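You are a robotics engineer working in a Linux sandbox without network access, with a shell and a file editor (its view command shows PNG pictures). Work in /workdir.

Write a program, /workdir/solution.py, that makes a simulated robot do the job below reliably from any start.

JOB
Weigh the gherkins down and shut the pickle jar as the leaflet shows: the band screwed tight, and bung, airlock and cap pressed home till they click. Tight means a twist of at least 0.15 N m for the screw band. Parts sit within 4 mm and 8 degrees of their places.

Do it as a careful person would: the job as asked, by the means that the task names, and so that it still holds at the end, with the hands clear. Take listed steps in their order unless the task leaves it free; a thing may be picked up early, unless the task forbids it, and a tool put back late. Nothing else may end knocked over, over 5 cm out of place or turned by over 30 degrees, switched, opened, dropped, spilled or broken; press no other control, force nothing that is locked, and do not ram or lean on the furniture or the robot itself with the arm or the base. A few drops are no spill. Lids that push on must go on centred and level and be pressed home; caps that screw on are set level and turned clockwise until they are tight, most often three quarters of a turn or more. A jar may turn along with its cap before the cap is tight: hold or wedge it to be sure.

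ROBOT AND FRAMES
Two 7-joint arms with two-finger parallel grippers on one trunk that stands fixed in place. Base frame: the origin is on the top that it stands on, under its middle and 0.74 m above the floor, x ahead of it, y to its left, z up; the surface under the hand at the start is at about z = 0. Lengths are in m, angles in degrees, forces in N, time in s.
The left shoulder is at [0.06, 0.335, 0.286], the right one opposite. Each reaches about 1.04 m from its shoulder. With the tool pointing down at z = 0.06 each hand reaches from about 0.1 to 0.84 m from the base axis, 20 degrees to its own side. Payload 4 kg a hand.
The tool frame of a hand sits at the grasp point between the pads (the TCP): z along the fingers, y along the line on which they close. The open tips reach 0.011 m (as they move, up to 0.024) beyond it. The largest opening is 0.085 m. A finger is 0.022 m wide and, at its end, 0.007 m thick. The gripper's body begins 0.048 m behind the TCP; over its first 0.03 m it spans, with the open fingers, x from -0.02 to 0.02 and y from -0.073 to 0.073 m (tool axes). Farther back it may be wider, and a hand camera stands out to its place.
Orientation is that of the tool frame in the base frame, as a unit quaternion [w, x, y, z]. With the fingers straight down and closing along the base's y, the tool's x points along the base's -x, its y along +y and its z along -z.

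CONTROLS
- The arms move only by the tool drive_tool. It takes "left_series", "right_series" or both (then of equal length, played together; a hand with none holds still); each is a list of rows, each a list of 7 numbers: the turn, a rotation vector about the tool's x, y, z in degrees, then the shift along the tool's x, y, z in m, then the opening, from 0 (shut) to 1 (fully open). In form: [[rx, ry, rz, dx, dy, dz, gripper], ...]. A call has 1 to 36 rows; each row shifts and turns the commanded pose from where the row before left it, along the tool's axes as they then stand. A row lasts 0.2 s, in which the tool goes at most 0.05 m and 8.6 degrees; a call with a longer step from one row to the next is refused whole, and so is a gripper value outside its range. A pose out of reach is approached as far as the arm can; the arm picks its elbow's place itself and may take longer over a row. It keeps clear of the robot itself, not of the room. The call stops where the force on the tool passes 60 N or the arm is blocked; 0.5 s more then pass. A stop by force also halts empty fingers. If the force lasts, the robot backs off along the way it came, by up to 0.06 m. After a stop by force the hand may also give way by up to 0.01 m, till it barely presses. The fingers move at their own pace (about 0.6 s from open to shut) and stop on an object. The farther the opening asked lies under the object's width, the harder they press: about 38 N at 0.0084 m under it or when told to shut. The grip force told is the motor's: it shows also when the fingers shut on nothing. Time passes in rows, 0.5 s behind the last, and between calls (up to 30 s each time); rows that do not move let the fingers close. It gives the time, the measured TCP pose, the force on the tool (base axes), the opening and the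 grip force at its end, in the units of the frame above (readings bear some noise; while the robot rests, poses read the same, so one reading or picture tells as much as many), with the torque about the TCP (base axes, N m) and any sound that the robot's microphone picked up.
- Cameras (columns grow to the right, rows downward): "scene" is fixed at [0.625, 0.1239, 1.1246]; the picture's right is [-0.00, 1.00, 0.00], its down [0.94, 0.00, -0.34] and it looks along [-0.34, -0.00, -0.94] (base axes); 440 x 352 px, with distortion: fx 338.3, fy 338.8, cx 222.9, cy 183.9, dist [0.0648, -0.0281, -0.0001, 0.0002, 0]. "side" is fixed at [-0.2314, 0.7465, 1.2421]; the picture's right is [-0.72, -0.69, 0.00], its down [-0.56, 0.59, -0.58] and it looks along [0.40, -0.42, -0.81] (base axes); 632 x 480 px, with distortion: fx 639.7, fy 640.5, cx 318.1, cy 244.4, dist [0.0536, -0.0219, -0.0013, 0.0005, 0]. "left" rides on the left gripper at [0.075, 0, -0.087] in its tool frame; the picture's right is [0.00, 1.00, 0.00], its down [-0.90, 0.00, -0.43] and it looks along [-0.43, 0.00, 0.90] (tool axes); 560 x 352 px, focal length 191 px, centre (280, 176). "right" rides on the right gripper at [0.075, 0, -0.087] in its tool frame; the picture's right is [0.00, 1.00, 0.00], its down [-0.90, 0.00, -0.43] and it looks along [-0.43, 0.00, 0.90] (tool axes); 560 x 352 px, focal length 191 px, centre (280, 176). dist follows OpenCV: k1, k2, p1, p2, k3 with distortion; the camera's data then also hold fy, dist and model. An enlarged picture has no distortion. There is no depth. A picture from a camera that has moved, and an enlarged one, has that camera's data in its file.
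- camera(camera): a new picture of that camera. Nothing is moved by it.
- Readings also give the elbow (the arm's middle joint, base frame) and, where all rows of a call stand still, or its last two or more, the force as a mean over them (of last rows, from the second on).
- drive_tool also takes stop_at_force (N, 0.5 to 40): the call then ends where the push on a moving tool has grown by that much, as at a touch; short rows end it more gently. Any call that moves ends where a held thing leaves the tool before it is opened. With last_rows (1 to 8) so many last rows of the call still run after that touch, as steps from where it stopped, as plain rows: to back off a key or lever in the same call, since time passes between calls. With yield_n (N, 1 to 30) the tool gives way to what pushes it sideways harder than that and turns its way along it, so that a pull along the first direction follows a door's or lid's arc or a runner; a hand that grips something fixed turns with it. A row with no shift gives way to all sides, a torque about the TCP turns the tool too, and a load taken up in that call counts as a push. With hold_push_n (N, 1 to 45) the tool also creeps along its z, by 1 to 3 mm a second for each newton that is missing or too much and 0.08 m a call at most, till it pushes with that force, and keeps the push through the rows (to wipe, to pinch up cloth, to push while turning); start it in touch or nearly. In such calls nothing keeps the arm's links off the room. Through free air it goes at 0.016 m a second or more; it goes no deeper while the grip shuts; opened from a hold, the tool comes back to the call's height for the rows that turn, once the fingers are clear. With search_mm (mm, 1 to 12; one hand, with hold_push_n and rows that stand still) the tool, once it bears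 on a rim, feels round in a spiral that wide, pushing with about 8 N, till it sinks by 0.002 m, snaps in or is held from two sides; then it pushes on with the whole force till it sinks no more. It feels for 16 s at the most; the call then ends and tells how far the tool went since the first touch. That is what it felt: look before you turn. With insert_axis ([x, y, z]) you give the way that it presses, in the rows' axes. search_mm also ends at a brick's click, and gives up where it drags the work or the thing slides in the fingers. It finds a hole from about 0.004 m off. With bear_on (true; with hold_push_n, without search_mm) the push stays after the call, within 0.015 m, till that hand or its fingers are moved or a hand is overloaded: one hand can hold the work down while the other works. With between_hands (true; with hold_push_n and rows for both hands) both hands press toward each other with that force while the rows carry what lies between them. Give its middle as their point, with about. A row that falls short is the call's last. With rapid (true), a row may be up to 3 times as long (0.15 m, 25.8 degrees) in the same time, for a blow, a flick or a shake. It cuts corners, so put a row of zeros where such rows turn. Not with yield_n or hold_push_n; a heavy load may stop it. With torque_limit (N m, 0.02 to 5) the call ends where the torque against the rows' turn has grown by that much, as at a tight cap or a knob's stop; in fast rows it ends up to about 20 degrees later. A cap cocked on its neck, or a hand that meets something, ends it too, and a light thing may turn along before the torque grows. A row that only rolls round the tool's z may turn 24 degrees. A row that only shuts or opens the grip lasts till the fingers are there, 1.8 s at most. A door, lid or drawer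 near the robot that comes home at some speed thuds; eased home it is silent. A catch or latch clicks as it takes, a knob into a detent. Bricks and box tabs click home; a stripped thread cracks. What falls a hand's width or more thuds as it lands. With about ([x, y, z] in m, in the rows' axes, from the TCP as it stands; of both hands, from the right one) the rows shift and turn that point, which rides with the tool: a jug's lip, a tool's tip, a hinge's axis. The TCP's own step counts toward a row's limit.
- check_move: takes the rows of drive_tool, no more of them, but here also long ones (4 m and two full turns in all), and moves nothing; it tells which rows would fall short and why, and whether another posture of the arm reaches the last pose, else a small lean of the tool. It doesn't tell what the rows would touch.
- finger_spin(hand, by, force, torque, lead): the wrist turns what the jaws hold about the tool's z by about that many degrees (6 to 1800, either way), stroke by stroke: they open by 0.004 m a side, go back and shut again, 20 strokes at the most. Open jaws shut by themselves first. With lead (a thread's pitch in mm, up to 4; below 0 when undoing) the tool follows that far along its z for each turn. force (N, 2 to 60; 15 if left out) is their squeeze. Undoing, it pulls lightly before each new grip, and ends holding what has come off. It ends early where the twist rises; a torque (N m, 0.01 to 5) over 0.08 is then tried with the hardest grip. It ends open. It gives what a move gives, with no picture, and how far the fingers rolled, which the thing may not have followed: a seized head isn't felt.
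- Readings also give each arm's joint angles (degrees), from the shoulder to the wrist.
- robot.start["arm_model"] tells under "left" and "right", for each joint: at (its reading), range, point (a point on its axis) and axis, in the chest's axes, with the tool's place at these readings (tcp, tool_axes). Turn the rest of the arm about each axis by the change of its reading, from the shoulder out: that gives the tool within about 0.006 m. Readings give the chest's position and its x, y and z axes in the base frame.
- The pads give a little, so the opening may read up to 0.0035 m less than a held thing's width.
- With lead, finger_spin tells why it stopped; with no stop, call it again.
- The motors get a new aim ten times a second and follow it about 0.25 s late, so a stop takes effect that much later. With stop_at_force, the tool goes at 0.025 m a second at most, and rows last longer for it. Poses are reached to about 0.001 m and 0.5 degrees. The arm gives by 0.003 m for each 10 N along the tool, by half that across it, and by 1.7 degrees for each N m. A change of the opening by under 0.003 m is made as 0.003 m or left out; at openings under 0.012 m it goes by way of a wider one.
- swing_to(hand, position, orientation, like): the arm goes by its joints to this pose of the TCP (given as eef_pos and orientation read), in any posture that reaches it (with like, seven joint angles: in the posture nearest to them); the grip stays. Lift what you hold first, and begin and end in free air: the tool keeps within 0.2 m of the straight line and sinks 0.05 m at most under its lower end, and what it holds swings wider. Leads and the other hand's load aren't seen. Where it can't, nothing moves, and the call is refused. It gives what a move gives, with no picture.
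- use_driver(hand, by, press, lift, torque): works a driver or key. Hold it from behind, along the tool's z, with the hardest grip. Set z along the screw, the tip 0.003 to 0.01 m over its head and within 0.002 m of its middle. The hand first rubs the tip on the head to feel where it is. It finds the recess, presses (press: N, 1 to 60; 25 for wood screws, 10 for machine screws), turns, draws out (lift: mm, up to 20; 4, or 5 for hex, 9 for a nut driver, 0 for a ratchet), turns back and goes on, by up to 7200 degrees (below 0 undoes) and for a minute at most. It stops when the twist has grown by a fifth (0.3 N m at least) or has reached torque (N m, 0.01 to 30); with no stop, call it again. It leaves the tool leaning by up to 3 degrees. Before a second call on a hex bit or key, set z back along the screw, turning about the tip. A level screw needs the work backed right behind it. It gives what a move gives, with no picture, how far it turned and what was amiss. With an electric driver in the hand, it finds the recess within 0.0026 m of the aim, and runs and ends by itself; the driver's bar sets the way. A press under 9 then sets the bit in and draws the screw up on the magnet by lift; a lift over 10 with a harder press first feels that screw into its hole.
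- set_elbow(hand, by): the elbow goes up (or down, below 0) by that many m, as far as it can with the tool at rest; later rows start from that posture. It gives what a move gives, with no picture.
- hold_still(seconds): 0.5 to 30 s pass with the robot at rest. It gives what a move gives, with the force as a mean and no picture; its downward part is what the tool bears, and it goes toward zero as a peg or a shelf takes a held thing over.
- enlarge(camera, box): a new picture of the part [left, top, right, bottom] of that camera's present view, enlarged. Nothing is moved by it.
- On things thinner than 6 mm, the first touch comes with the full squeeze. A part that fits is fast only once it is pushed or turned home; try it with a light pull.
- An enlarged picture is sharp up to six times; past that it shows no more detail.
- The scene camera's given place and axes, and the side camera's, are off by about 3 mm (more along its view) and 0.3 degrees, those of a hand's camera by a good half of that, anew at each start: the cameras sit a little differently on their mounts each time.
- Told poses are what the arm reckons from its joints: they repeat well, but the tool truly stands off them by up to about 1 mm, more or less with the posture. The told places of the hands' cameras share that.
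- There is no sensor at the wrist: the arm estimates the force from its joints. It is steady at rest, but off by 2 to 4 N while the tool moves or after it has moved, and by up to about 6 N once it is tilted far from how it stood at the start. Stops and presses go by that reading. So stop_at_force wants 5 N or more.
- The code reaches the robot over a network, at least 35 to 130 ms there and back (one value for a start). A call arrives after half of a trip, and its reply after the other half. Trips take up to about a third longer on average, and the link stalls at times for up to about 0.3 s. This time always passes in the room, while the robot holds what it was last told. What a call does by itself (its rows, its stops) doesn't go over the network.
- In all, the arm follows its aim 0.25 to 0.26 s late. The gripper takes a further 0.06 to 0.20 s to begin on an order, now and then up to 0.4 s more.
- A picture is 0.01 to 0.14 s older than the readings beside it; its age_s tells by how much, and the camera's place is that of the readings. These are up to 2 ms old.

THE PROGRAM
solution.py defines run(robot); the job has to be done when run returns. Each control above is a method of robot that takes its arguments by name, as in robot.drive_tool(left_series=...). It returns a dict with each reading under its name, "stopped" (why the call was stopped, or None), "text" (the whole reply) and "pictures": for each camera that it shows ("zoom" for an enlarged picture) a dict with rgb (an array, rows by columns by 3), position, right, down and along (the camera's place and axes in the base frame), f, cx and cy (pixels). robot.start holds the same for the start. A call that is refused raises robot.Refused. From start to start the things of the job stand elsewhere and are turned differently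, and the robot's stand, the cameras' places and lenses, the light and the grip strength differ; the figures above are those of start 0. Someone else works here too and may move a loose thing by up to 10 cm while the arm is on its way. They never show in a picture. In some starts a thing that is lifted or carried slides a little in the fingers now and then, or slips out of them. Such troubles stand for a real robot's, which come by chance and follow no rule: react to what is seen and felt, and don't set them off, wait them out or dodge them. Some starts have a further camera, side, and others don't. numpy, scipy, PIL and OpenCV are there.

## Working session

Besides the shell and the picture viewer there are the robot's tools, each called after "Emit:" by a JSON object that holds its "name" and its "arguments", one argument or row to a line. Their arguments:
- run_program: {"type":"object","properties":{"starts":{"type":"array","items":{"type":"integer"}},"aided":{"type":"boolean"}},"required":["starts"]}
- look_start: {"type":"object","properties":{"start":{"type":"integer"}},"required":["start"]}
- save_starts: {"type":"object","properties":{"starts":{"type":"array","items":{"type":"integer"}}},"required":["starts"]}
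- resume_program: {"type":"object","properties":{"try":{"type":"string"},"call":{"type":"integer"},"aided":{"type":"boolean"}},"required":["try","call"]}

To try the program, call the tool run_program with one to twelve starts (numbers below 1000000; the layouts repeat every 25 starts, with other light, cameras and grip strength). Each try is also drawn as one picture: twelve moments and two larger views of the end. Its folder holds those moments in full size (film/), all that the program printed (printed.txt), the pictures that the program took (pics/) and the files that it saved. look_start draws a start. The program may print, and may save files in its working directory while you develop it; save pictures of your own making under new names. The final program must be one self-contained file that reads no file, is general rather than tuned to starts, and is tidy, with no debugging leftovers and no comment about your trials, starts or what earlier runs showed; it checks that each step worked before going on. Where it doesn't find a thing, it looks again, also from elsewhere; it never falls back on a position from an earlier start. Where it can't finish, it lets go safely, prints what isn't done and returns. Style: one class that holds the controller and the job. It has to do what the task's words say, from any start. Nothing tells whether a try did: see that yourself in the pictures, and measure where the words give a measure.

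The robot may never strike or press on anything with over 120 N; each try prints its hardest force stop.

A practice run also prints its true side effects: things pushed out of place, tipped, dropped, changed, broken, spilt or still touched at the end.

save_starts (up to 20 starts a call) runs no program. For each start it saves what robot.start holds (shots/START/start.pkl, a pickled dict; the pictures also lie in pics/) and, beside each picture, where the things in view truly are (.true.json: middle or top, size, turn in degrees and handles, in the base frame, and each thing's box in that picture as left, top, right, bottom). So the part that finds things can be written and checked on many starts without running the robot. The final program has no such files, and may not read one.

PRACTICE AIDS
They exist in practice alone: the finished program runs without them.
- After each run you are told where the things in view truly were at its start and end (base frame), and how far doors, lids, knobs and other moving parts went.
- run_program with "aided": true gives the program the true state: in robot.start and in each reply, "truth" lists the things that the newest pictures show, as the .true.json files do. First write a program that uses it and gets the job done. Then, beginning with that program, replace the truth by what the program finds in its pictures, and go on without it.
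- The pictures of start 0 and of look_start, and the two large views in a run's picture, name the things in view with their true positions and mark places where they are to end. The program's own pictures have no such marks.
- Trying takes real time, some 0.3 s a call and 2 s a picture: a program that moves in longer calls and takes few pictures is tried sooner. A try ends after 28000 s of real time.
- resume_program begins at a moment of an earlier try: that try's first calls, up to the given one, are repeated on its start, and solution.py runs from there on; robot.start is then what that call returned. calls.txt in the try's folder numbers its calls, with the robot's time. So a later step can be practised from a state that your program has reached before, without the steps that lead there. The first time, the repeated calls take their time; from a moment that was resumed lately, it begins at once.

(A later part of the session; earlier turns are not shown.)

```bash
cd /workdir; sed -n 420,810p src/e_job.py
```

```text
        for distances in ((0.17, 0.2, 0.24, 0.28), (0.3, 0.34), (0.22, 0.26), (0.36, 0.42)):
            names, top = self.landmarks()
            if not self.look_at(hand, top, 0.06, [tool], distances):
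                continue
            view = without(self.zoom(hand, circle(top, 0.066), 0.012), self.load_model(hand))
            if self.sight(view, (3, 3, 0.5, 0, 0, 3 * ("band" in names))):
                if len(self.built) == 1:
                    self.gherkins = gherkin_heading(view, self.built["jar"])
                return
            kind = next(name for name in ("band", "lid", "seal", "grid", "jar") if name in self.built)
            views = [without(view, self.load_model(hand)) for view in self.wide_views(hand)]
            score, pose = spot(views, kind, RESTS[kind][0], top[:2, 3], (0.2, 0.2), 0.002, self.built[kind][2, 3])[0]
            if score > LEAST_SCORE[kind]:
                turn = heading(pose[:, 0]) - heading(self.built[kind][:, 0]) if kind == "band" else 0
                motion = shift(*pose[:2, 3]) @ rot(2, wrap(turn, 180)) @ shift(*-self.built[kind][:2, 3])
                self.built = {name: motion @ pose for name, pose in self.built.items()}
        raise RuntimeError("the jar could not be made out")

    # ------------------------------------------------------------ taking and setting down

    def seats(self, name):
        """The poses in which a part is home on the jar."""
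        seat = SEATS[kind_of(name)]
        centre = shift(*self.built[seat.on][:2, 3], seat.home)
        if kind_of(name) != "weight":
            return centre @ spins()
        sides = centre @ rot(2, self.gherkins) @ spins(2) @ shift(x=0.001)
        taken = [pose for other, pose in self.built.items() if kind_of(other) == "weight"]
        return np.array([side for side in sides if all(side[:, 0] @ pose[:, 0] < 0 for pose in taken)])

    def seat_choices(self, hand, name, hold, width):
        """The seats that a hand can set a part in, with their costs, best first."""
        seat = SEATS[kind_of(name)]
        tools = self.seats(name) @ np.linalg.inv(hold)
        tools = np.stack([shift(z=up) @ tools for up in (0, seat.entry - seat.home + 0.03)], 1)
        costs = np.maximum(12 - joint_room(arm_joints(hand, tools)).min(1), 0) * 2
        return self.easiest(hand, tools, costs, opening=width + 0.01, loaded=False, fingers=False)

    def grasp_choices(self, name, pose):
        """The ways to take a part that lies in this pose, as (cost, hand, grasp), best first."""
        grasps = GRASPS[kind_of(name)]
        tools = pose @ grasps.tool
        tools = np.stack([tools, tools @ shift(z=-0.025), tools @ shift(z=-STAND_OFF), shift(z=0.03) @ tools], 1)
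        tips = (tools[:, 0] @ shift(z=tip_reach(grasps.width[0])))[:, 2, 3]
        behind_lip = (name == "seal") & (0.1 < tips) & (tips < SEATS["seal"].entry)
        choices = []
        for hand in HANDS:
            for width in np.unique(grasps.width):
                costs = np.where((grasps.width == width) & ~behind_lip, grasps.cost, np.inf)
                able, costs = self.easiest(hand, tools, costs, gap=0.001, opening=width + 0.014, ignore=name,
                                           fingers=pose[2, 3] < 0.1)
                choices += [(cost, hand, grasp) for grasp, cost in zip(able, costs)]
        return sorted(choices)

    def plan(self, name, choices):
        """Of these ways to take a part, the best that also lets it be fitted, as (cost, hand, grasp)."""
        grasps = GRASPS[kind_of(name)]
        plans = []
        for cost, hand, grasp in [choice for choice in choices if grasps.fits[choice[2]]][:60]:
            if len(plans) >= 12 or (plans and cost > min(plans)[0]):
                break
            _, costs = self.seat_choices(hand, name, np.linalg.inv(grasps.tool[grasp]), grasps.width[grasp])
            plans += [(cost + costs[0], hand, grasp)] if len(costs) else []
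        return min(plans, default=None)

    def pick(self, name):
        """Takes a loose part after a close look; tells whether the grasp lets it be fitted."""
        grasps, wrong, seen, barred = GRASPS[kind_of(name)], [], False, []
        for _ in range(12):
            if name not in self.loose:
                self.search(name, wrong)
            choices = [choice for choice in self.grasp_choices(name, self.loose[name]) if choice[1:] not in barred]
            if not choices:
                raise RuntimeError(f"the {name} cannot be reached")
            plan = self.plan(name, choices)
            _, hand, grasp = plan or choices[0]
            goal = self.loose[name] @ grasps.tool[grasp]
            offset = between(self.tool(hand), goal @ shift(z=-STAND_OFF))
            near = seen and np.linalg.norm(offset[:3]) < 0.04 and np.linalg.norm(offset[3:]) < 35
            self.grip(hand, grasps.width[grasp] + 0.014 if near else FULL_OPENING)
            if not self.travel(hand, goal @ shift(z=-STAND_OFF)):
                barred.append((hand, grasp))
            elif not near:
                seen = self.measure(hand, name)
                if not seen:
                    wrong.append(self.loose[name])
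                    self.search(name, wrong)
            elif self.take(hand, name, goal, grasps.width[grasp]):
                return plan is not None
            else:
                seen = False
        raise RuntimeError(f"the {name} could not be picked up")

    def close_on(self, hand, goal, width, soft=False):
        """Goes down to a grasp and shuts the fingers; backs out and says so unless they hold what was meant."""
        self.move(hand, goal @ shift(z=-0.03), stop_at_force=8)
        if self.feel(hand, goal) < 0.0025:
            self.grip(hand, 0)
            if (0.4 * width if soft else width - 0.0045) < self.readings[hand + "_opening"] < width + 0.003:
                return True
            self.grip(hand, width + 0.014)
        self.move(hand, goal @ shift(z=-STAND_OFF))
        return False

    def take(self, hand, name, goal, width):
        """Grasps a loose part and lifts it; tells whether it was there."""
        if not self.close_on(hand, goal, width, soft=name == "bung"):
            return False
        lay = self.loose.pop(name)
        missed = between(self.tool(hand), goal) * [1, 0, 1, 0, 1, 0]
        self.held = SimpleNamespace(hand=hand, name=name, width=width, pose=screw(missed) @ np.linalg.inv(goal) @ lay)
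        self.move(hand, shift(z=0.03) @ self.tool(hand), 0.01)
        self.measure_hold()
        return True

    def let_go(self, room):
        """Opens the hand a little and backs it out; gives the pose in which the part was left."""
        hand, kind = self.held.hand, kind_of(self.held.name)
        pose = self.tool(hand) @ self.held.pose
        width, self.held = self.held.width, None
        self.grip(hand, self.readings[hand + "_opening"] - 0.002)
        self.grip(hand, width + room)
        away = self.tool(hand) @ shift(z=-0.05) if kind == "cup" else shift(z=0.05) @ self.tool(hand)
        self.move(hand, away, 0.01)
        return pose

    def put_aside(self, for_regrasp):
        """Lays the part on a free spot of the table; for a regrasp, on one from which it can be fitted."""
        hand, name, kind = self.held.hand, self.held.name, kind_of(self.held.name)
        spots = np.vstack([circle(shift(*self.built["jar"][:2, 3]), radius) for radius in (0.17, 0.21, 0.25, 0.29)])
        others = cKDTree(np.vstack([apply(pose, CLOUDS[kind_of(other)])[:, :2]
                                    for other, pose in {**self.loose, **self.built}.items()]))
        room = others.query(spots[:, :2])[0] - RADII[kind]
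        poses = np.array([shift(*place) @ spin @ RESTS[kind][0][0] for place in spots for spin in spins(12)])
        costs = np.repeat(np.where((room > 0.005) & (spots[:, 0] > 0.14), 300 * np.maximum(0.04 - room, 0), np.inf), 12)
        tools = poses @ np.linalg.inv(self.held.pose)
        order, _ = self.easiest(hand, np.stack([tools, shift(z=0.05) @ tools], 1), costs, gap=0.001,
                                opening=self.held.width + 0.014)
        plans = [self.plan(name, self.grasp_choices(name, poses[index])) if for_regrasp else (0,)
                 for index in order[:80:4]]
        for _, index in sorted((plan[0], index) for plan, index in zip(plans, order[::4]) if plan):
            if self.travel(hand, shift(z=0.05) @ tools[index]):
                self.measure_hold()
                self.feel(hand, shift(z=-0.002) @ poses[index] @ np.linalg.inv(self.held.pose))
                self.let_go(0.02 if kind == "cup" else 0.014)
                self.loose[name] = poses[index]
                return
        raise RuntimeError(f"there is no free place for the {name}")

    # ------------------------------------------------------------ fitting

    def lower(self, name):
        """Sets the held part into its seat; tells whether it has gone in."""
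        hand, seat = self.held.hand, SEATS[kind_of(name)]
        for aside in ((0, 0), (0, 0), (1, 0), (-0.5, 0.9), (-0.5, -0.9)):
            order, _ = self.seat_choices(hand, name, self.held.pose, self.held.width)
            if not len(order):
                return False

            def tool_at(height):
                offset = shift(aside[0] * MM, aside[1] * MM, height - seat.home)
                return offset @ self.seats(name)[order[0]] @ np.linalg.inv(self.held.pose)

            self.sight_jar(hand, tool_at(seat.entry))
            if not self.travel(hand, tool_at(seat.entry + 0.025)):
                return False
            self.measure_hold()
            self.move(hand, tool_at(seat.entry + 0.012), stop_at_force=10)
            self.settle(hand, tool_at(seat.entry + 0.005))
            touched = self.feel(hand, tool_at(seat.home - 0.004)) > 0.0017
            if touched and (self.tool(hand) @ self.held.pose)[2, 3] < seat.landed:
                return True
            self.move(hand, tool_at(seat.entry + 0.025), 0.01)
            self.measure_hold()
        return False

    def inspect(self, hand, name, expected):
        """Looks at a part that was left on the jar; gives its pose, or None if it is not there."""
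        kind = kind_of(name)
        self.grip(hand, FULL_OPENING)
        centre = shift(*expected[:2, 3], max(expected[2, 3], 0.172))
        tools = [self.tool(hand)] if lean(self.tool(hand)) > 145 else spins(12) @ TOOL_DOWN
        for distances in ((0.16, 0.19, 0.22), (0.26, 0.3)):
            if self.look_at(hand, centre, 0.066, tools, distances):
                view = self.zoom(hand, circle(centre, 0.066), 0.01)
                if kind not in ("seal", "lid", "band"):
                    self.sight(without(view, [(SHAPES[kind], expected)]), (1, 1, 0.5, 0, 0, 1 * ("band" in self.built)))
                pose, support = self.refine(view, kind, expected, (2, 2, 2, 2, 2, 3 * (kind in ("weight", "band"))))
                if support > LEAST_SUPPORT:
                    return pose
            tools = spins(12) @ TOOL_DOWN
        return None

    def sits(self, name, pose):
        """Whether a part in this pose is level and as deep and as central in its seat as it has to be."""
        seat = SEATS[kind_of(name)]
        seats = self.seats(name)
        nearest = seats[np.argmax(seats[:, :, 0] @ pose[:, 0])]
        turned = abs(wrap(heading(pose[:, 0]) - heading(nearest[:, 0]))) if kind_of(name) == "weight" else 0
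        if name == "seal" and circle(pose, 0.057)[:, 2].max() > seat.home + 0.0023:
            return False
        return apart(pose, nearest) < 0.003 and lean(pose) < 4 and turned < 5 and pose[2, 3] < seat.home + 0.003

    def ease_off(self, hand):
        """Takes up the arm's give after a push along the tool."""
        push = max(-self.force(hand) @ self.tool(hand)[:3, 2], 0)
        self.drive(hand, [[0, 0, -0.2 * MM * push, 0, 0, 0]] * 2)

    def press(self, hand, name):
        """Presses a push fit with the finger tips, and turns it a little while it will not click; tells if it did."""
        face, opening, height, width = PUSH_FITS[name]
        seats = self.seats(name)
        tools = seats @ shift(z=face) @ TOOL_DOWN @ shift(z=-tip_reach(opening))
        order, _ = self.easiest(hand, np.stack([shift(z=0.02) @ tools, tools, tools @ rot(2, 30)], 1),
                                opening=opening, fingers=False)
        if not len(order) or not self.travel(hand, shift(z=0.025) @ tools[order[0]]):
            return False
        goal, clicks = tools[order[0]], self.clicks
        for attempt in range(13):
            if attempt:
                self.grip(hand, width + 0.014)
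                if not self.close_on(hand, seats[order[0]] @ pinch(shift(z=height), width, 0), width, name == "bung"):
                    break
                self.move(hand, self.tool(hand) @ rot(2, 30))
                self.grip(hand, width + 0.012)
                self.move(hand, shift(z=0.025) @ goal)
            self.grip(hand, opening)
            self.move(hand, shift(z=0.014) @ goal, stop_at_force=8)
            on_top = 0.0005 < self.feel(hand, shift(z=-0.004) @ goal) < 0.014
            for push in (22, 36):
                if on_top and (push < 30 or self.clicks == clicks):
                    self.drive(hand, np.zeros((8, 6)), hold_push_n=push)
            self.ease_off(hand)
            self.move(hand, shift(z=0.025) @ goal, 0.01)
            if self.clicks > clicks or not on_top:
                break
        return self.clicks > clicks

    def finish(self, hand, name, left, clicked):
        """Checks a part that was left on the jar and presses a push fit home; tells whether it is in its place."""
        home = SEATS[kind_of(name)].home
        expected = shift(*left[:2, 3], home) @ rot(2, heading(left[:, 0]))
        clicked = clicked or name not in PUSH_FITS or self.press(hand, name)
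        pose = self.inspect(hand, name, expected)
        if pose is None:
            self.loose[name] = expected
            self.search(name, [])
        elif clicked and self.sits(name, pose):
            self.built[name] = shift(*pose[:2, 3], home) @ rot(2, heading(pose[:, 0]))
        else:
            self.loose[name] = pose
        return name in self.built

    def recover(self, name):
        """Finds a part again that has slipped out of the hand; tells whether it has fallen into its place."""
        fallen = self.loose.pop(name)
        hand = min(HANDS, key=lambda side: np.linalg.norm(self.tool(side)[:3, 3] - fallen[:3, 3]))
        if self.tool(hand)[2, 3] < 0.07 or apart(fallen, self.built["jar"]) < 0.1:
            self.move(hand, shift(z=0.06) @ self.tool(hand), stop_at_force=10)
        if apart(fallen, self.seats(name)[0]) < 0.006:
            return self.finish(hand, name, fallen, False)
        self.loose[name] = shift(*fallen[:2, 3])
        self.search(name, [])
        return False

    def try_part(self, name):
        """Picks a part up, sets it in its seat and checks it; tells whether it is in its place."""
        clicks = self.clicks
        if not self.pick(name) or not self.lower(name):
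            self.put_aside(for_regrasp=True)
            return False
        hand = self.held.hand
        left = self.let_go(RELEASE_ROOM.get(kind_of(name), 0.012))
        return self.finish(hand, name, left, self.clicks > clicks)

    def fit_part(self, name):
        for _ in range(8):
            try:
                if self.try_part(name):
                    return
            except InterruptedError:
                if self.recover(name):
                    return
        raise RuntimeError(f"the {name} would not go into its place")

    def plan_stroke(self):
        """The hand, the grasp on a lug and the angle of the longest clockwise stroke of the band."""
        grasps = [spin @ pinch(shift(0.062, 0, 0.03) @ flip, 0.012, 0) for spin in spins(2) for flip in spins(2)]
        strokes = []
        for hand in HANDS:
            gaps = self.clearance(hand, opening=0.03, fingers=False)
            for grasp in grasps:
                tools = self.built["band"] @ rot(2, -np.arange(-10, 240, 10)) @ grasp
                joints = arm_joints(hand, tools)
                able = (joint_room(joints) > 3) & (gaps(joints) > 0.01)
                able &= joint_room(arm_joints(hand, shift(z=STAND_OFF) @ tools)) > 0
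                able[1:] &= np.abs(np.diff(joints, axis=0)).max(1) < 60
                angle = 10 * np.argmin(np.r_[able, False]) - 20
                moving = np.abs(self.joints(hand) - PARKED)[:6].max() > 3
                strokes.append((angle + 100 * moving * (angle > 60), angle, hand, grasp))
        return max(strokes, key=lambda stroke: stroke[0])[1:]

    def twist(self, hand, most, lightly):
        """Turns the held band clockwise along its thread; gives the angle and whether it became tight.

        Unless lightly, the hand bears down on the band, which holds the jar fast on the table.
        """
        centre, start = self.built["band"][:3, 3], self.tool(hand)
        bearing = {} if lightly else {"hold_push_n": 30}

        def torque():
            arm = self.tool(hand)[:3, 3] - centre
            return np.cross(arm, self.force(hand))[2] + self.readings[hand + "_wrist_torque"][2]

        self.drive(hand, np.zeros((8 if bearing else 1, 6)), **bearing)
        running, turned, high = [torque() + 0.25], 0, 0
        while (turned < most or high) and high < 2:
            angle = 2 if high else 8 if lightly else 5
            sink = BAND_LEAD * angle / 720 * lightly
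            step = between(start, shift(z=-sink) @ swivel(centre, -angle / 2) @ start)
            free = self.drive(hand, [step, step], **bearing)
            turned += angle
            high = high + 1 if not free or torque() - np.median(running[-5:]) > TIGHT_TWIST else 0
            running += [] if high else [torque()]
        self.ease_off(hand)
        if high:
            self.move(hand, swivel(centre, 1.5) @ self.tool(hand))
        return (heading(start[:, 1]) - heading(self.tool(hand)[:, 1]) + 20) % 360 - 20, high > 0

    def tighten(self):
        """Screws the band down stroke by stroke until the twist rises, and checks that it has sunk."""
        turned = 0
        for _ in range(14):
            most, hand, grasp = self.plan_stroke()
            if most < 20 or not self.travel(hand, shift(z=0.05) @ self.built["band"] @ grasp):
                break
            self.grip(hand, 0.026)
            tight = False
            if self.close_on(hand, self.built["band"] @ grasp, 0.012):
                lightly = turned < 80
                angle, tight = self.twist(hand, min(most, 120) if lightly else most, lightly)
                turned += angle
                self.built["band"] = shift(z=-BAND_LEAD * angle / 360) @ self.built["band"] @ rot(2, -angle)
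                self.grip(hand, 0.024)
                self.move(hand, shift(z=0.05) @ self.tool(hand), 0.01)
            pose = self.inspect(hand, "band", self.built["band"])
            if pose is None:
                self.sight_jar(hand, self.tool(hand))
                continue
            drift = shift(*(pose - self.built["band"])[:2, 3])
            self.built = {name: drift @ place for name, place in self.built.items()}
            self.built["band"] = shift(*pose[:3, 3]) @ rot(2, heading(pose[:, 0]))
            if tight and not lightly and pose[2, 3] < BAND_DOWN and lean(pose) < 3:
                return
        raise RuntimeError("the band could not be screwed tight")

    # ------------------------------------------------------------ the whole job

    def work(self):
        for hand in HANDS:
            self.swing(hand, PARKED)
            self.grip(hand, FULL_OPENING)
        self.survey()
        for name in STEPS:
            self.fit_part(name)
            if name == "band":
                self.tighten()
            self.done.append(name)

    def clear_away(self):
        """Lays down what is still held and takes both hands out of the way."""
        if self.held:
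            self.put_aside(for_regrasp=False)
        for hand in HANDS:
            self.park(hand)

    def run(self):
        for task in (self.work, self.clear_away):
            try:
                task()
            except (RuntimeError, InterruptedError, self.robot.Refused) as trouble:
                print("Stopped:", trouble)
        left = [name for name in STEPS if name not in self.done]
        print("Not done: " + ", ".join(left) if left else "The gherkins are weighed down and the jar is shut.")


def run(robot):
    PickleJarJob(robot).run()
```

```bash
cd /workdir; cat src/b_mesh.py src/d_vision.py
```

```text
# ---------------------------------------------------------------- shapes
# A skin is a stack of rings of points, given in millimetres, from below upward.

def bevelled(outline, bevel):
    """An open outline with its left-hand corners cut off."""
    outline = np.array(outline, float)
    points = [outline[0]]
    for before, corner, after in zip(outline, outline[1:], outline[2:]):
        a, b = (side / np.linalg.norm(side) for side in (corner - before, after - corner))
        sharp = bevel and a[0] * b[1] - a[1] * b[0] > 0.9
        points += [corner - bevel * a, corner + bevel * b] if sharp else [corner]
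    return points + [outline[-1]]


def lathe(profile, bevel=0.0):
    """Skin swept by a profile of (radius, height) points."""
    angle = np.arange(48) * np.pi / 24
    return MM * np.array([np.c_[r * np.cos(angle), r * np.sin(angle), np.full(48, z)]
                          for r, z in bevelled(profile, bevel)])


def prism(outline, bottom, top, bevel=0.0):
    """Upright skin over a convex outline that runs anticlockwise."""
    outline = np.array(outline, float)
    side = np.roll(outline, -1, 0) - outline
    normal = side[:, ::-1] * [1, -1] / np.linalg.norm(side, axis=1, keepdims=True)
    previous = np.roll(normal, 1, 0)
    inner = outline - bevel * (normal + previous) / (1 + (normal * previous).sum(1, keepdims=True))
    middle = np.broadcast_to(outline.mean(0), outline.shape)
    flanks = [(outline, bottom + bevel), (outline, top - bevel)] if bevel else []
    rings = [(middle, bottom), (inner, bottom), *flanks, (inner, top), (middle, top)]
    return MM * np.array([np.c_[ring, np.full(len(ring), z)] for ring, z in rings])


def block(x0, x1, y0, y1, bottom, top, bevel=0.0):
    corners = [(x0, 0.5 * (y0 + y1)), (x0, y0), (x1, y0), (x1, y1), (x0, y1), (x0, 0.5 * (y0 + y1))]
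    return prism(bevelled(corners, bevel * 0.99)[1:-1], bottom, top, bevel)


def half_lathe(profile, cut):
    """What lies beyond x = cut of a solid with this profile of (radius, height) points."""
    rings = []
    for radius, z in profile:
        angle = np.linspace(-1, 1, 21) * np.arccos(cut / radius)
        rings.append(np.c_[radius * np.cos(angle), radius * np.sin(angle), np.full(21, z)])
    bottom, top = (np.broadcast_to(ring.mean(0), ring.shape) for ring in (rings[0], rings[-1]))
    return MM * np.array([bottom, *rings, top])


def mesh(*skins, glass=False):
    """Corners, faces and edges of skins; every edge knows the two faces that meet in it."""
    faces, edges, corner_count, face_count = [], [], 0, 0
    for skin in skins:
        rings, sides = skin.shape[:2]
        here = corner_count + np.arange(rings * sides).reshape(rings, sides)
        beside = np.roll(here, -1, 1)
        face = face_count + np.arange((rings - 1) * sides).reshape(rings - 1, sides)
        faces.append(np.stack([here[:-1], beside[:-1], beside[1:], here[1:]], -1).reshape(-1, 4))
        edges.append(np.stack([here[1:-1], beside[1:-1], face[:-1], face[1:]], -1).reshape(-1, 4))
        edges.append(np.stack([here[:-1], here[1:], face, np.roll(face, 1, 1)], -1).reshape(-1, 4))
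        corner_count += here.size
        face_count += face.size
    corners = np.concatenate([skin.reshape(-1, 3) for skin in skins])
    faces, edges = np.concatenate(faces), np.concatenate(edges)
    quads = corners[faces]
    normals = np.cross(quads[:, 2] - quads[:, 0], quads[:, 3] - quads[:, 1])
    normals /= np.linalg.norm(normals, axis=1, keepdims=True) + 1e-15
    crease = (normals[edges[:, 2]] * normals[edges[:, 3]]).sum(1) < 0.85
    return SimpleNamespace(corners=corners, quads=quads, normals=normals, edges=edges, crease=crease, glass=glass)


def cloud(shape, spacing=0.007):
    """Points spread over the surface of a shape."""
    points = []
    for a, b, c, d in shape.quads:
        u, v = (np.linspace(0, 1, int(length / spacing) + 2)
                for length in (max(np.linalg.norm(b - a), np.linalg.norm(c - d)), np.linalg.norm(d - a)))
        u, v = u[:, None, None], v[:, None]
        points.append(((a + u * (b - a)) * (1 - v) + (d + u * (c - d)) * v).reshape(-1, 3))
    points = np.concatenate(points)
    return points[np.unique(np.round(points / spacing), axis=0, return_index=True)[1]]


# ---------------------------------------------------------------- seeing
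# A model is a list of (shape, pose).

def make_view(picture, correction):
    """A picture with its camera, a smoothed grey scale for each colour and its log colour ratios."""
    pose = shift(*picture["position"])
    pose[:3, :3] = np.array([picture["right"], picture["down"], picture["along"]]).T
    rgb = np.asarray(picture["rgb"], np.float32)
    smooth = cv2.GaussianBlur(rgb, (0, 0), 1.0) + 8
    red, green, blue = np.moveaxis(smooth, -1, 0)
    bright = smooth.max(2)
    return SimpleNamespace(
        pose=pose @ correction, size=rgb.shape[1::-1], clear=np.ones_like(bright),
        lens=np.array([[picture["f"], 0, picture["cx"] - 0.5], [0, picture["f"], picture["cy"] - 0.5], [0, 0, 1]]),
        tone=cv2.GaussianBlur(16 * np.sqrt(rgb), (0, 0), 0.9),
        colour=np.log(np.dstack([red / green, blue / green, bright / np.median(bright)])))


def project(view, points):
    seen = apply(np.linalg.inv(view.pose), points) @ view.lens.T
    return seen[..., :2] / np.maximum(seen[..., 2:], 0.001)


def paint(size, polygons):
    mask = np.zeros(size[::-1], np.float32)
    for polygon in np.round(16 * np.clip(polygons, -20000, 20000)).astype(np.int32):
        cv2.fillConvexPoly(mask, polygon, 1.0, shift=4)
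    return mask


def cover(view, model):
    """Mask of the pixels that a model takes up."""
    quads = np.concatenate([apply(pose, shape.quads) for shape, pose in model] + [np.zeros((0, 4, 3))])
    ahead = (apply(np.linalg.inv(view.pose), quads)[..., 2] > 0.01).all(1)
    return paint(view.size, project(view, quads[ahead]))


def without(view, model, margin=3):
    """The same view with a model's pixels left out."""
    blocked = cv2.dilate(cover(view, model), np.ones((2 * margin + 1,) * 2))
    return SimpleNamespace(**{**vars(view), "clear": view.clear * (1 - blocked)})


def heightened(view):
    """The same view with enough contrast to show clear plastic."""
    warmth = cv2.GaussianBlur(view.colour[..., 0] - view.colour[..., 1], (0, 0), 0.8)
    return SimpleNamespace(**{**vars(view), "tone": np.dstack([2.5 * view.tone, 900 * warmth])})


def sample(image, pixels):
    """Values of an image at rows of points; zero outside it."""
    return cv2.remap(image, np.clip(pixels, -9, 9999).astype(np.float32), None, cv2.INTER_LINEAR)


def likeness(view, kind):
    """How well each pixel fits a thing's colour, from 0 to 1.

    The clear cup only greys the table round about, and paper has blank patches, unlike the speckled floor.
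    """
    if kind == "cup":
        warmth = np.clip(128 + 200 * (view.colour[..., 0] - view.colour[..., 1]), 0, 255).astype(np.uint8)
        window = 2 * int(min(0.06 * view.lens[0, 0] / view.pose[2, 3], 120)) + 1
        greying = (warmth.astype(np.float32) - cv2.medianBlur(warmth, window)) / 200
        return np.clip(np.minimum(greying / 0.08, (0.4 - greying) / 0.1), 0, 1)
    *typical, hue_spread, light_spread = COLOURS[kind]
    off = (view.colour - typical) / [hue_spread, hue_spread, light_spread]
    misfit = 0.5 * (off ** 2).sum(2)
    if kind == "leaflet":
        bright = view.colour[..., 2]
        grain = cv2.blur(np.abs(bright - cv2.blur(bright, (7, 7))), (9, 9))
        misfit += (cv2.erode(grain, np.ones((25, 25))) / 0.015) ** 2
    return np.exp(-misfit).astype(np.float32)


def hidden(eye, points, model):
    """Which points lie behind the opaque shapes of a model."""
    rays = points - eye
    behind = np.zeros(len(points), bool)
    for shape, pose in model:
        if shape.glass:
            continue
        quads, normals = apply(pose, shape.quads) - eye, shape.normals @ np.linalg.inv(pose[:3, :3])
        height = (quads[:, 0] * normals).sum(1)
        quads, normals, height = quads[height < 0], normals[height < 0], height[height < 0]
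        crossing = height / np.minimum(rays @ normals.T, -1e-12)
        hit = crossing < 1 - 0.6 * MM / np.linalg.norm(rays, axis=1, keepdims=True)
        for i in range(4):
            hit &= rays @ np.cross(quads[:, i - 1], quads[:, i]).T <= 1e-15
        behind |= hit.any(1)
    return behind


def visible_edges(view, model):
    """Points on the edges that the camera sees, their normals in the picture, and weights."""
    eye = view.pose[:3, 3]
    ends, weights = [], []
    for shape, pose in model:
        facing = ((apply(np.linalg.inv(pose), eye) - shape.quads[:, 0]) * shape.normals).sum(1) > 0
        first, second = facing[shape.edges[:, 2]], facing[shape.edges[:, 3]]
        chosen = (first != second) | (shape.crease & (first | shape.glass))
        ends.append(apply(pose, shape.corners[shape.edges[chosen, :2]]))
        weights.append(np.where(first != second, 1.0, 0.4)[chosen])
    ends, weights = np.concatenate(ends), np.concatenate(weights)
    along = np.diff(project(view, ends), axis=1)[:, 0]
    length = np.clip(np.linalg.norm(along, axis=1), 1e-6, 600)
    total = np.cumsum(length)
    marks = np.arange(0, total[-1], max(4.0, total[-1] / 1600))
    edge = np.searchsorted(total, marks)
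    points = ends[edge, 1] + ((total[edge] - marks) / length[edge])[:, None] * (ends[edge, 0] - ends[edge, 1])
    normals = along[edge, ::-1] * [1, -1] / (np.linalg.norm(along[edge], axis=1, keepdims=True) + 1e-9)
    pixels, weights = project(view, points), weights[edge]
    keep = sample(view.clear, pixels[None])[0] > 0.99
    keep[keep] = ~hidden(eye, points[keep], model)
    outline = keep & (weights == 1)
    if outline.any():
        keep &= outline | (cKDTree(pixels[outline]).query(pixels)[0] > 4)
    return points[keep], normals[keep], weights[keep]


def edge_profiles(view, pixels, normals, reach):
    """Edge strength across each normal, pixel by pixel, and how clearly that edge runs the right way."""
    steps = pixels[:, None] + np.arange(-reach - 1, reach + 2)[:, None] * normals[:, None]
    sideways = normals[:, None, ::-1] * [1.5, -1.5]
    rows = [sample(view.tone, steps + side * sideways) for side in (-1, 0, 1)]
    middle = sum(rows) / 3
    seen = sample(cv2.erode(view.clear, np.ones((5, 5)), borderValue=0), steps)[:, 1:-1] > 0.99
    across = seen * np.linalg.norm(middle[:, 2:] - middle[:, :-2], axis=2) / 2
    aslant = np.linalg.norm(rows[2] - rows[0], axis=2)[:, 1:-1] / 3
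    return across, np.maximum(across - 1.5 * aslant, 0) / (across + 3)


def nearest_edges(strength, clarity, width):
    """For each profile, the offset of the best edge near its middle, and how clear that edge is."""
    offsets = np.arange(strength.shape[1]) - strength.shape[1] // 2
    peak = (strength >= np.roll(strength, 1, 1)) & (strength > np.roll(strength, -1, 1))
    peak[:, [0, -1]] = False
    merit = peak * clarity * strength ** 0.25 * np.exp(-0.5 * (offsets / width) ** 2)
    row, best = np.arange(len(merit)), np.clip(merit.argmax(1), 1, len(offsets) - 2)
    before, top, after = (strength[row, best + i] for i in (-1, 0, 1))
    fine = np.clip(0.5 * (before - after) / np.minimum(before - 2 * top + after, -1e-6), -0.5, 0.5)
    return offsets[best] + fine, (peak * clarity)[row, best]


def fit(views, model, frame, doubt):
    """The motion that lays a model's edges on those of the pictures, and the share of them found.

    doubt gives how far the model may be off along (in millimetres) and about the axes of frame. A random
    search that narrows step by step finds the right edges, and least squares then settle on them.
    """
    doubt = np.array(doubt, float) * ([MM] * 3 + [1] * 3)
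    random = np.random.default_rng(0)
    state, support = np.zeros(6), 0.0

    def motion(value):
        return frame @ screw(value * doubt) @ np.linalg.inv(frame)

    for spread in (1.0, 0.4, 0.0, 0.0):
        moved = motion(state)
        nudges = [motion(state + 0.01 * unit) @ np.linalg.inv(moved) for unit in np.eye(6)]
        edges, slope, weights = [], [], []
        for view in views:
            points, normals, weight = visible_edges(view, [(shape, moved @ pose) for shape, pose in model])
            if len(points) >= 20:
                pixels = project(view, points)
                edges.append((view, pixels, normals))
                weights.append(weight)
                slope.append(np.stack([((project(view, apply(nudge, points)) - pixels) * normals).sum(1) / 0.01
                                       for nudge in nudges], 1))
        if not edges:
            return moved, 0.0
        slope, weights = np.concatenate(slope), np.concatenate(weights)
        typical = spread * np.sqrt((slope ** 2).sum(1).mean())
        reach = int(np.clip(4 * typical, 5, 120))
        strength, clarity = np.concatenate([edge_profiles(*edge, reach) for edge in edges], 1).astype(np.float32)
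        step = np.zeros(6)
        if spread:
            scatter = spread * np.eye(6)
            for blur in np.geomspace(max(typical / 5, 1), 1, 7):
                soft = cv2.GaussianBlur(clarity, (2 * int(3 * blur) + 1, 1), blur) * np.sqrt(blur)
                tries = step + random.normal(size=(600, 6)) @ scatter.T
                landing = np.clip(np.round(tries @ slope.T).astype(int) + reach, 0, 2 * reach)
                score = soft[np.arange(len(slope)), landing] @ weights / weights.sum()
                best = tries[np.argsort(0.004 * ((state + tries) ** 2).sum(1) - score)[:30]]
                step = best[:8].mean(0)
                scatter = np.linalg.cholesky(1.5 * np.cov(best.T) + 1e-5 * np.eye(6))
        else:
            offset, clear = nearest_edges(strength, clarity, 2.0)
            for _ in range(8):
                miss = offset - slope @ step
                trust = 0.2 * weights * clear / (1 + (miss / 0.8) ** 2)
                step += np.linalg.solve(slope.T @ (trust[:, None] * slope) + np.eye(6),
                                        slope.T @ (trust * miss) - state - step)
            support = ((clear > 0.15) & (np.abs(offset - slope @ step) < 1.5)) @ weights / weights.sum()
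        state = state + step
    return motion(state), support


def direction_field(image):
    """Edges as vectors at twice their angle, so that both signs of an edge count alike, and their power."""
    dx, dy = (cv2.Sobel(image, cv2.CV_32F, *order, scale=0.125).reshape(*image.shape[:2], -1)
              for order in ((1, 0), (0, 1)))
    return np.dstack([(dx * dx - dy * dy).sum(2), (2 * dx * dy).sum(2)]), (dx * dx + dy * dy).sum(2)


def from_above(views, kind, corner, size, pitch, height):
    """Edge directions, colour likeness and the number of views, over a level plane."""
    total = np.zeros((size[1], size[0], 4), np.float32)
    plane = np.array([[pitch, 0, corner[0]], [0, pitch, corner[1]], [0, 0, height], [0, 0, 1]])
    for view in views:
        mapping = view.lens @ np.linalg.inv(view.pose)[:3] @ plane
        tone, like, seen = (cv2.warpPerspective(layer, mapping, size, flags=cv2.INTER_LINEAR | cv2.WARP_INVERSE_MAP)
                            for layer in (view.tone, likeness(view, kind), view.clear))
        depth = mapping[2, 0] * np.arange(size[0]) + mapping[2, 1] * np.arange(size[1])[:, None] + mapping[2, 2]
        seen = cv2.erode(seen, np.ones((5, 5))) * (depth > 0.02)
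        field, power = direction_field(cv2.GaussianBlur(tone, (0, 0), 1.0))
        total += np.dstack([field / (power + 4)[..., None], like, np.ones_like(like)]) * seen[..., None]
    total[..., :3] /= np.maximum(total[..., 3:], 1)
    return cv2.split(total)


def match(layer, stamp):
    return cv2.filter2D(layer, -1, stamp, borderType=cv2.BORDER_CONSTANT)


def spot(views, kind, rest, middle, half, pitch, floor=0.0):
    """Likely places of a thing that rests in one way, best first, as (score, pose).

    The pictures are laid flat on the level of its outline, and outline and colour are matched there.
    """
    pose, level, period = rest
    size = tuple(int(2 * extent / pitch) for extent in half)
    corner = np.array(middle[:2]) - half
    *field, like, _ = from_above(views, kind, corner, size, pitch, floor + level)
    quads = apply(pose, (BRINE if kind == "jar" else SHAPES[kind]).quads)
    radius = int(np.linalg.norm(quads[..., :2], axis=2).max() / pitch) + 6
    best, turn = np.zeros(size[::-1], np.float32), np.zeros(size[::-1])
    for yaw in np.arange(0, period, min(np.degrees(4 / radius) + 1, 10)) if period else [0]:
        stamp = paint((2 * radius + 1,) * 2, apply(rot(2, yaw), quads)[..., :2] / pitch + radius)
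        edges, power = direction_field(cv2.GaussianBlur(stamp, (0, 0), 1.2))
        line_score = sum(match(field[i], edges[..., i] / power.sum()) for i in (0, 1))
        around = cv2.dilate(stamp, np.ones((11, 11))) - cv2.dilate(stamp, np.ones((5, 5)))
        fill_score = match(like, stamp / stamp.sum() - 0.7 * around / around.sum())
        score = np.maximum(line_score, 0) * np.sqrt(np.maximum(fill_score, 0))
        turn[score > best] = yaw
        best = np.maximum(best, score)
    found = []
    for _ in range(4):
        row, column = np.unravel_index(best.argmax(), best.shape)
        place = shift(*(corner + pitch * np.array([column, row])), floor)
        found.append((float(best[row, column]), place @ rot(2, turn[row, column]) @ pose))
        cv2.circle(best, (int(column), int(row)), int(0.7 * radius), 0, -1)
    return found


def spot_leaflet(views):
    """Score and pose of the leaflet: a leaning sheet of paper that faces the robot, with no paper around it."""
    pitch, corner, size, radius = 0.008, np.array([0.0, -0.7]), (140, 175), 38
    places = corner + pitch * np.dstack(np.meshgrid(np.arange(size[0]), np.arange(size[1])))
    across = np.arange(-0.256, 0.26, 0.004)
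    levels = []
    for up in (-0.025, 0.02, 0.08, 0.15, 0.22, 0.275, 0.32):
        points = apply(LEAFLET_FACE, np.c_[across, 0 * across + up, 0 * across])
        inside = (np.abs(across) < 0.21) & (0 < up < 0.297)
        like = from_above(views, "leaflet", corner, size, pitch, max(points[0, 2], 0))[2]
        levels.append((points, np.where(inside, 1.0, -1.5), like))
    best, pose = 0.0, np.eye(4)
    for turn in spins(120):
        score = 0
        for points, votes, like in levels:
            stamp = np.zeros((2 * radius + 1,) * 2, np.float32)
            columns, rows = np.round(apply(turn, points)[:, :2] / pitch + radius).astype(int).T
            np.add.at(stamp, (rows, columns), votes / (4 * len(across)))
            score = score + match(like, stamp)
        score *= places @ turn[:2, 1] > 0.2
        if score.max() > best:
            best, pose = float(score.max()), shift(*places.reshape(-1, 2)[score.argmax()]) @ turn
    return best, fit(views, [(SHAPES["leaflet"], pose)], pose, (15, 15, 0, 0, 0, 3))[0] @ pose


def gherkin_heading(view, jar):
    """Direction in which the gherkins lie at the surface of the brine."""
    size, pitch = 160, 0.0005
    along, across, *_ = from_above([view], "jar", jar[:2, 3] - size * pitch / 2, (size, size), pitch, 0.126)
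    inside = cv2.circle(np.zeros((size, size), np.uint8), (size // 2, size // 2), size // 2, 1, -1) > 0
    field = along[inside] + 1j * across[inside]
    mean = field.sum()
    for _ in range(5):
        mean = (field * np.exp(-0.5 * (np.angle(field / mean) / 0.5) ** 2)).sum()
    return np.degrees(np.angle(mean)) / 2 + 90
```

```bash
cd /workdir; cat dev/wrap.py dev/build.sh dev/exp.sh tmp/sm.sh tmp/lg.sh tmp/cu.py tmp/sub.py
```

```text
# ======== DEV ONLY
import sys, json, time, traceback, pickle
from PIL import Image
_out=sys.stdout; _log=open('log.txt','w',buffering=1)
np.set_printoptions(precision=1,suppress=True,linewidth=200)
J=PickleJarJob; D=SimpleNamespace(n=0,pic=0,truth={},job=None,depth=0,t0=time.process_time(),start={})
NAMES={'pressing grid':'grid','rubber seal':'seal','jar lid':'lid','screw band':'band','rubber bung':'bung','airlock cup':'cup','airlock float':'float','airlock cap':'cap','seal holder':'cross','airlock holder':'rack','pickle jar':'jar','leaflet':'leaflet','marble weight':'weight'}
def L(*a): print(f"{D.n:4d}",' '*D.depth,*a,file=_log)
def P(p): return 'None' if p is None else f"({p[0,3]*1e3:.1f},{p[1,3]*1e3:.1f},{p[2,3]*1e3:.1f} y{heading(p[:,0]):.0f} t{lean(p):.1f})"
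def TR(k): return ' '.join(f"T({t['centre'][0]*1e3:.0f},{t['centre'][1]*1e3:.0f},{t['centre'][2]*1e3:.0f} f{t['foot_top_z'][0]*1e3:.0f} y{t['yaw']:.0f} t{t['tilt']})" for t in D.truth.get(k,[]))
def F(x):
    if isinstance(x,np.ndarray) and x.shape==(4,4): return P(x)
    if isinstance(x,(float,np.floating)): return f"{x:.4g}"
    if isinstance(x,tuple): return '('+','.join(map(F,x))+')'
    if isinstance(x,(str,int,bool,np.bool_,np.integer,type(None))): return str(x)
    return '.'
_call=J.call
def call(s,control,**a):
    D.job=s
    try: r=_call(s,control,**a)
    except s.robot.Refused as e: D.n+=1; L('REFUSED',control,str(e)[:200]); raise
    D.n+=1
    if r.get('truth') and control in('enlarge','camera'):
        D.truth={}
        for t in r['truth']: D.truth.setdefault(NAMES[t['name']],[]).append(t)
    ex=[l[:150] for l in r['text'].split('\n') if not l.startswith(('left','right','chest','t:','taken','stopped in row')) and 'of its own' not in l and control!='enlarge']
    if r['stopped'] and 'as much as was asked' not in r['stopped']: ex.append(r['stopped'][:200])
    if ex: L('  >>',control,ex)
    if control=='enlarge':
        D.pic=D.n; pic=r['pictures']['zoom']; Image.fromarray(pic['rgb']).save(f'v{D.n}.png',compress_level=1)
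        json.dump({**{k:(v.tolist() if hasattr(v,'tolist') else v) for k,v in pic.items() if k!='rgb'},'tool':{h:s.tool(h).tolist() for h in HANDS},'q':{h:s.joints(h).tolist() for h in HANDS},'w':{h:s.readings[h+'_opening'] for h in HANDS},'cal':s.camera_error.get(a['camera'],np.eye(4)).tolist(),'camera':a['camera'],'truth':r.get('truth'),'held':s.held and [s.held.name,s.held.pose.tolist()],'built':{k:v.tolist() for k,v in s.built.items()},'loose':{k:v.tolist() for k,v in s.loose.items()}},open(f'v{D.n}.json','w'))
    if control in('drive_tool','swing_to'):
        h=a.get('hand') or [k for k in a if k.endswith('series')][0][:-7]
        L('   .',control[:5],h[0],P(s.tool(h)),'F',s.force(h),'w%.1f'%(s.readings[h+'_opening']*1e3),'STOP' if r['stopped'] else '',np.round(s.joints(h)).astype(int) if control=='swing_to' else 'Mz%.2f'%s.readings[h+'_wrist_torque'][2])
    return r
J.call=call
_fit=fit
def fit(views,model,frame,doubt):
    m,su=_fit(views,model,frame,doubt); L('   f v%d'%D.pic,doubt,'su %.2f'%su,between(frame,m@frame)*[1e3,1e3,1e3,1,1,1]); return m,su
def hook(name,after=None):
    f=getattr(J,name)
    def g(s,*a,**k):
        if name in('fit_part','tighten','recover'): pickle.dump({k:v for k,v in vars(s).items() if k not in('robot','readings')},open(f'state{D.n}.pkl','wb'))
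        if name in('fit_part','pick','lower','search','put_aside','press','tighten','twist','recover'): L('{',name,*map(F,a))
        D.depth+=1
        try: r=f(s,*a,**k)
        finally: D.depth-=1
        L('=',name,*[x for x in a if isinstance(x,str)],'->',F(r),after(s,*a) if after else ''); return r
    setattr(J,name,g)
for n in('fit_part','pick','lower','put_aside','press','tighten','twist','close_on','calibrate','plan','sits','recover'): hook(n)
hook('survey',lambda s:' '.join(k+P(v) for k,v in {**s.built,**s.loose}.items()))
hook('search',lambda s,n,w:P(s.loose[n]))
hook('measure',lambda s,h,n:P(s.loose[n])+TR(kind_of(n)))
hook('measure_hold',lambda s:s.held.name+P(s.tool(s.held.hand)@s.held.pose)+TR(kind_of(s.held.name)))
hook('sight',lambda s,*a:P(s.built['jar'])+TR('jar'))
hook('inspect',lambda s,h,n,e:TR(kind_of(n)))
hook('feel',lambda s,*a,**k:P(s.tool(s.held.hand)@s.held.pose) if s.held else '')
_cand=J.candidates
def cand(s,views,name,*a):
    r=_cand(s,views,name,*a); L('   c',name,[(round(sc,2),np.round(p[:2,3]*1e3).tolist()) for sc,p in r[:2]]); return r
J.candidates=cand
_route=J.route
def route(s,h,q,room):
    r=_route(s,h,q,room)
    if r is None: L('NO ROUTE',room,h,s.joints(h),q,s.clearance(h)(np.array([s.joints(h),q]))*1e3)
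    return r
J.route=route
def run(robot):
    job=J(robot)
    try: job.run()
    except Exception: traceback.print_exc(file=_log); print(traceback.format_exc()[-500:])
    L('END',job.done,'t',job.readings['t'],'cpu',time.process_time()-D.t0)
#!/bin/bash
cd /workdir; cat src/[a-e]_*.py > solution.py; [ "$1" = dev ] && cat dev/wrap.py >> solution.py; python3 -c "
import ast;ast.parse(open('solution.py').read())"; wc -l solution.py
#!/bin/bash
# exp.sh statefile [experiment.py] : dev build that restores a saved job state; without experiment it goes on with the job
cd /workdir; dev/build.sh dev >/dev/null
python3 - "$1" >> solution.py <<'P'
import sys,base64,re
print("STATE=%r"%base64.b64encode(open(sys.argv[1],'rb').read()))
print('''
import base64
def restore(robot):
    j=J(robot); vars(j).update(pickle.loads(base64.b64decode(STATE))); D.job=j
    for k in [k for k in j.readings if 0]: pass
    return j
def truth(j,*ks,cam='scene'):
    r=j.robot.camera(camera=cam); D.n+=1
    for t in r['truth']:
        if NAMES[t['name']] in ks: print('  T',NAMES[t['name']],t['centre'],t['yaw'],t['tilt'],t['foot_top_z'])
def run(robot):
    job=restore(robot)
    def work():
        for name in STEPS:
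            if name in job.done: continue
            if name not in job.built: job.fit_part(name)
            if name=='band': job.tighten()
            job.done.append(name)
    job.work=work
    try: job.run()
    except Exception: traceback.print_exc(file=_log); print(traceback.format_exc()[-500:])
    L('END',job.done,'t',job.readings['t'],'cpu',time.process_time()-D.t0)
''')
P
[ -n "$2" ] && cat "$2" >> solution.py; python3 -c "import ast;ast.parse(open('solution.py').read())"
#!/bin/bash
# short log: only the unusual
for r in "$@"; do echo "== $r"; grep -v "   \. \|   c \|   f v" /workdir/runs/$r/log.txt | grep -v "= calib.*True\|= survey\|= plan\|= sight -> True\|= feel\|= close_on.*True\|= measure_hold\|= measure .*True\|= sits.*True\|= pick.*True\|= lower.*True\|= fit_part\|{ pick\|{ lower\|= inspect.*-> (\|{ twist\|{ press\|= press.*True\|heard: snap\|{ tighten\|= tighten\|NO ROUTE 0.03" | cut -c1-170 | awk '/{ fit_part/{printf "%s:%s%s ",$1,$4,$5; n=1; next} /= twist/{printf "%s ",$6; n=1; next} {if(n)print ""; n=0; print}'; done
#!/bin/bash
# lg.sh run from to [all]
if [ -n "$4" ]; then awk -v a=$2 -v b=$3 '$1>=a && $1<=b' /workdir/runs/$1/log.txt | cut -c1-190
else awk -v a=$2 -v b=$3 '$1>=a && $1<=b' /workdir/runs/$1/log.txt | grep -v "   \. \|   c \|   f v" | cut -c1-190; fi
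exec(open('/workdir/dev/off.py').read()); exec(open('/workdir/src/e_job.py').read())
import pickle
def job(state,**q):
    j=PickleJarJob(SimpleNamespace(start={})); vars(j).update(pickle.load(open(state,'rb')))
    for h in HANDS: j.readings[h+'_joint angles']=np.array(q.get(h,PARKED))*JOINT_SIGNS[h]
    return j
def why(j,name,pose):
    g=GRASPS[kind_of(name)]; tools=pose@g.tool
    tools=np.stack([tools,tools@shift(z=-0.025),tools@shift(z=-STAND_OFF),shift(z=0.03)@tools],1)
    for h in HANDS:
        q=arm_joints(h,tools); room=joint_room(q).min(1)
        gap=j.clearance(h,opening=g.width[0]+.014,ignore=name)(q.reshape(-1,7)).reshape(len(q),-1).min(1)
        print(h,[(round(180-lean(t[0])),round(r),round(x*1e3)) for t,r,x in list(zip(tools,room,gap))[::2]])
if __name__=='__main__':
  for st,pose in (('runs/036_start8/state423.pkl',shift(.2283,.0886,.0151)@rot(2,-112)@rot(1,84.1)),('runs/036_start9/state410.pkl',None)):
    j=job(st); print({k:np.round(v[:2,3],3).tolist() for k,v in j.loose.items()}); pose=j.loose['cup'] if pose is None else pose
    print(pose[:3,3],pose[:3,2]); why(j,'cup',pose); c=j.grasp_choices('cup',pose); print(c[:3],j.plan('cup',c))
import sys
def sub(path, old, new):
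    p='/workdir/src/'+path; s=open(p).read()
    assert s.count(old)==1, (s.count(old), old[:60])
    open(p,'w').write(s.replace(old,new))
def rep(path, start, end, new):
    p='/workdir/src/'+path; s=open(p).read()
    assert s.count(start)==1, (s.count(start), start)
    i=s.index(start); j=s.index(end,i+1)
    open(p,'w').write(s[:i]+new+s[j:])
```

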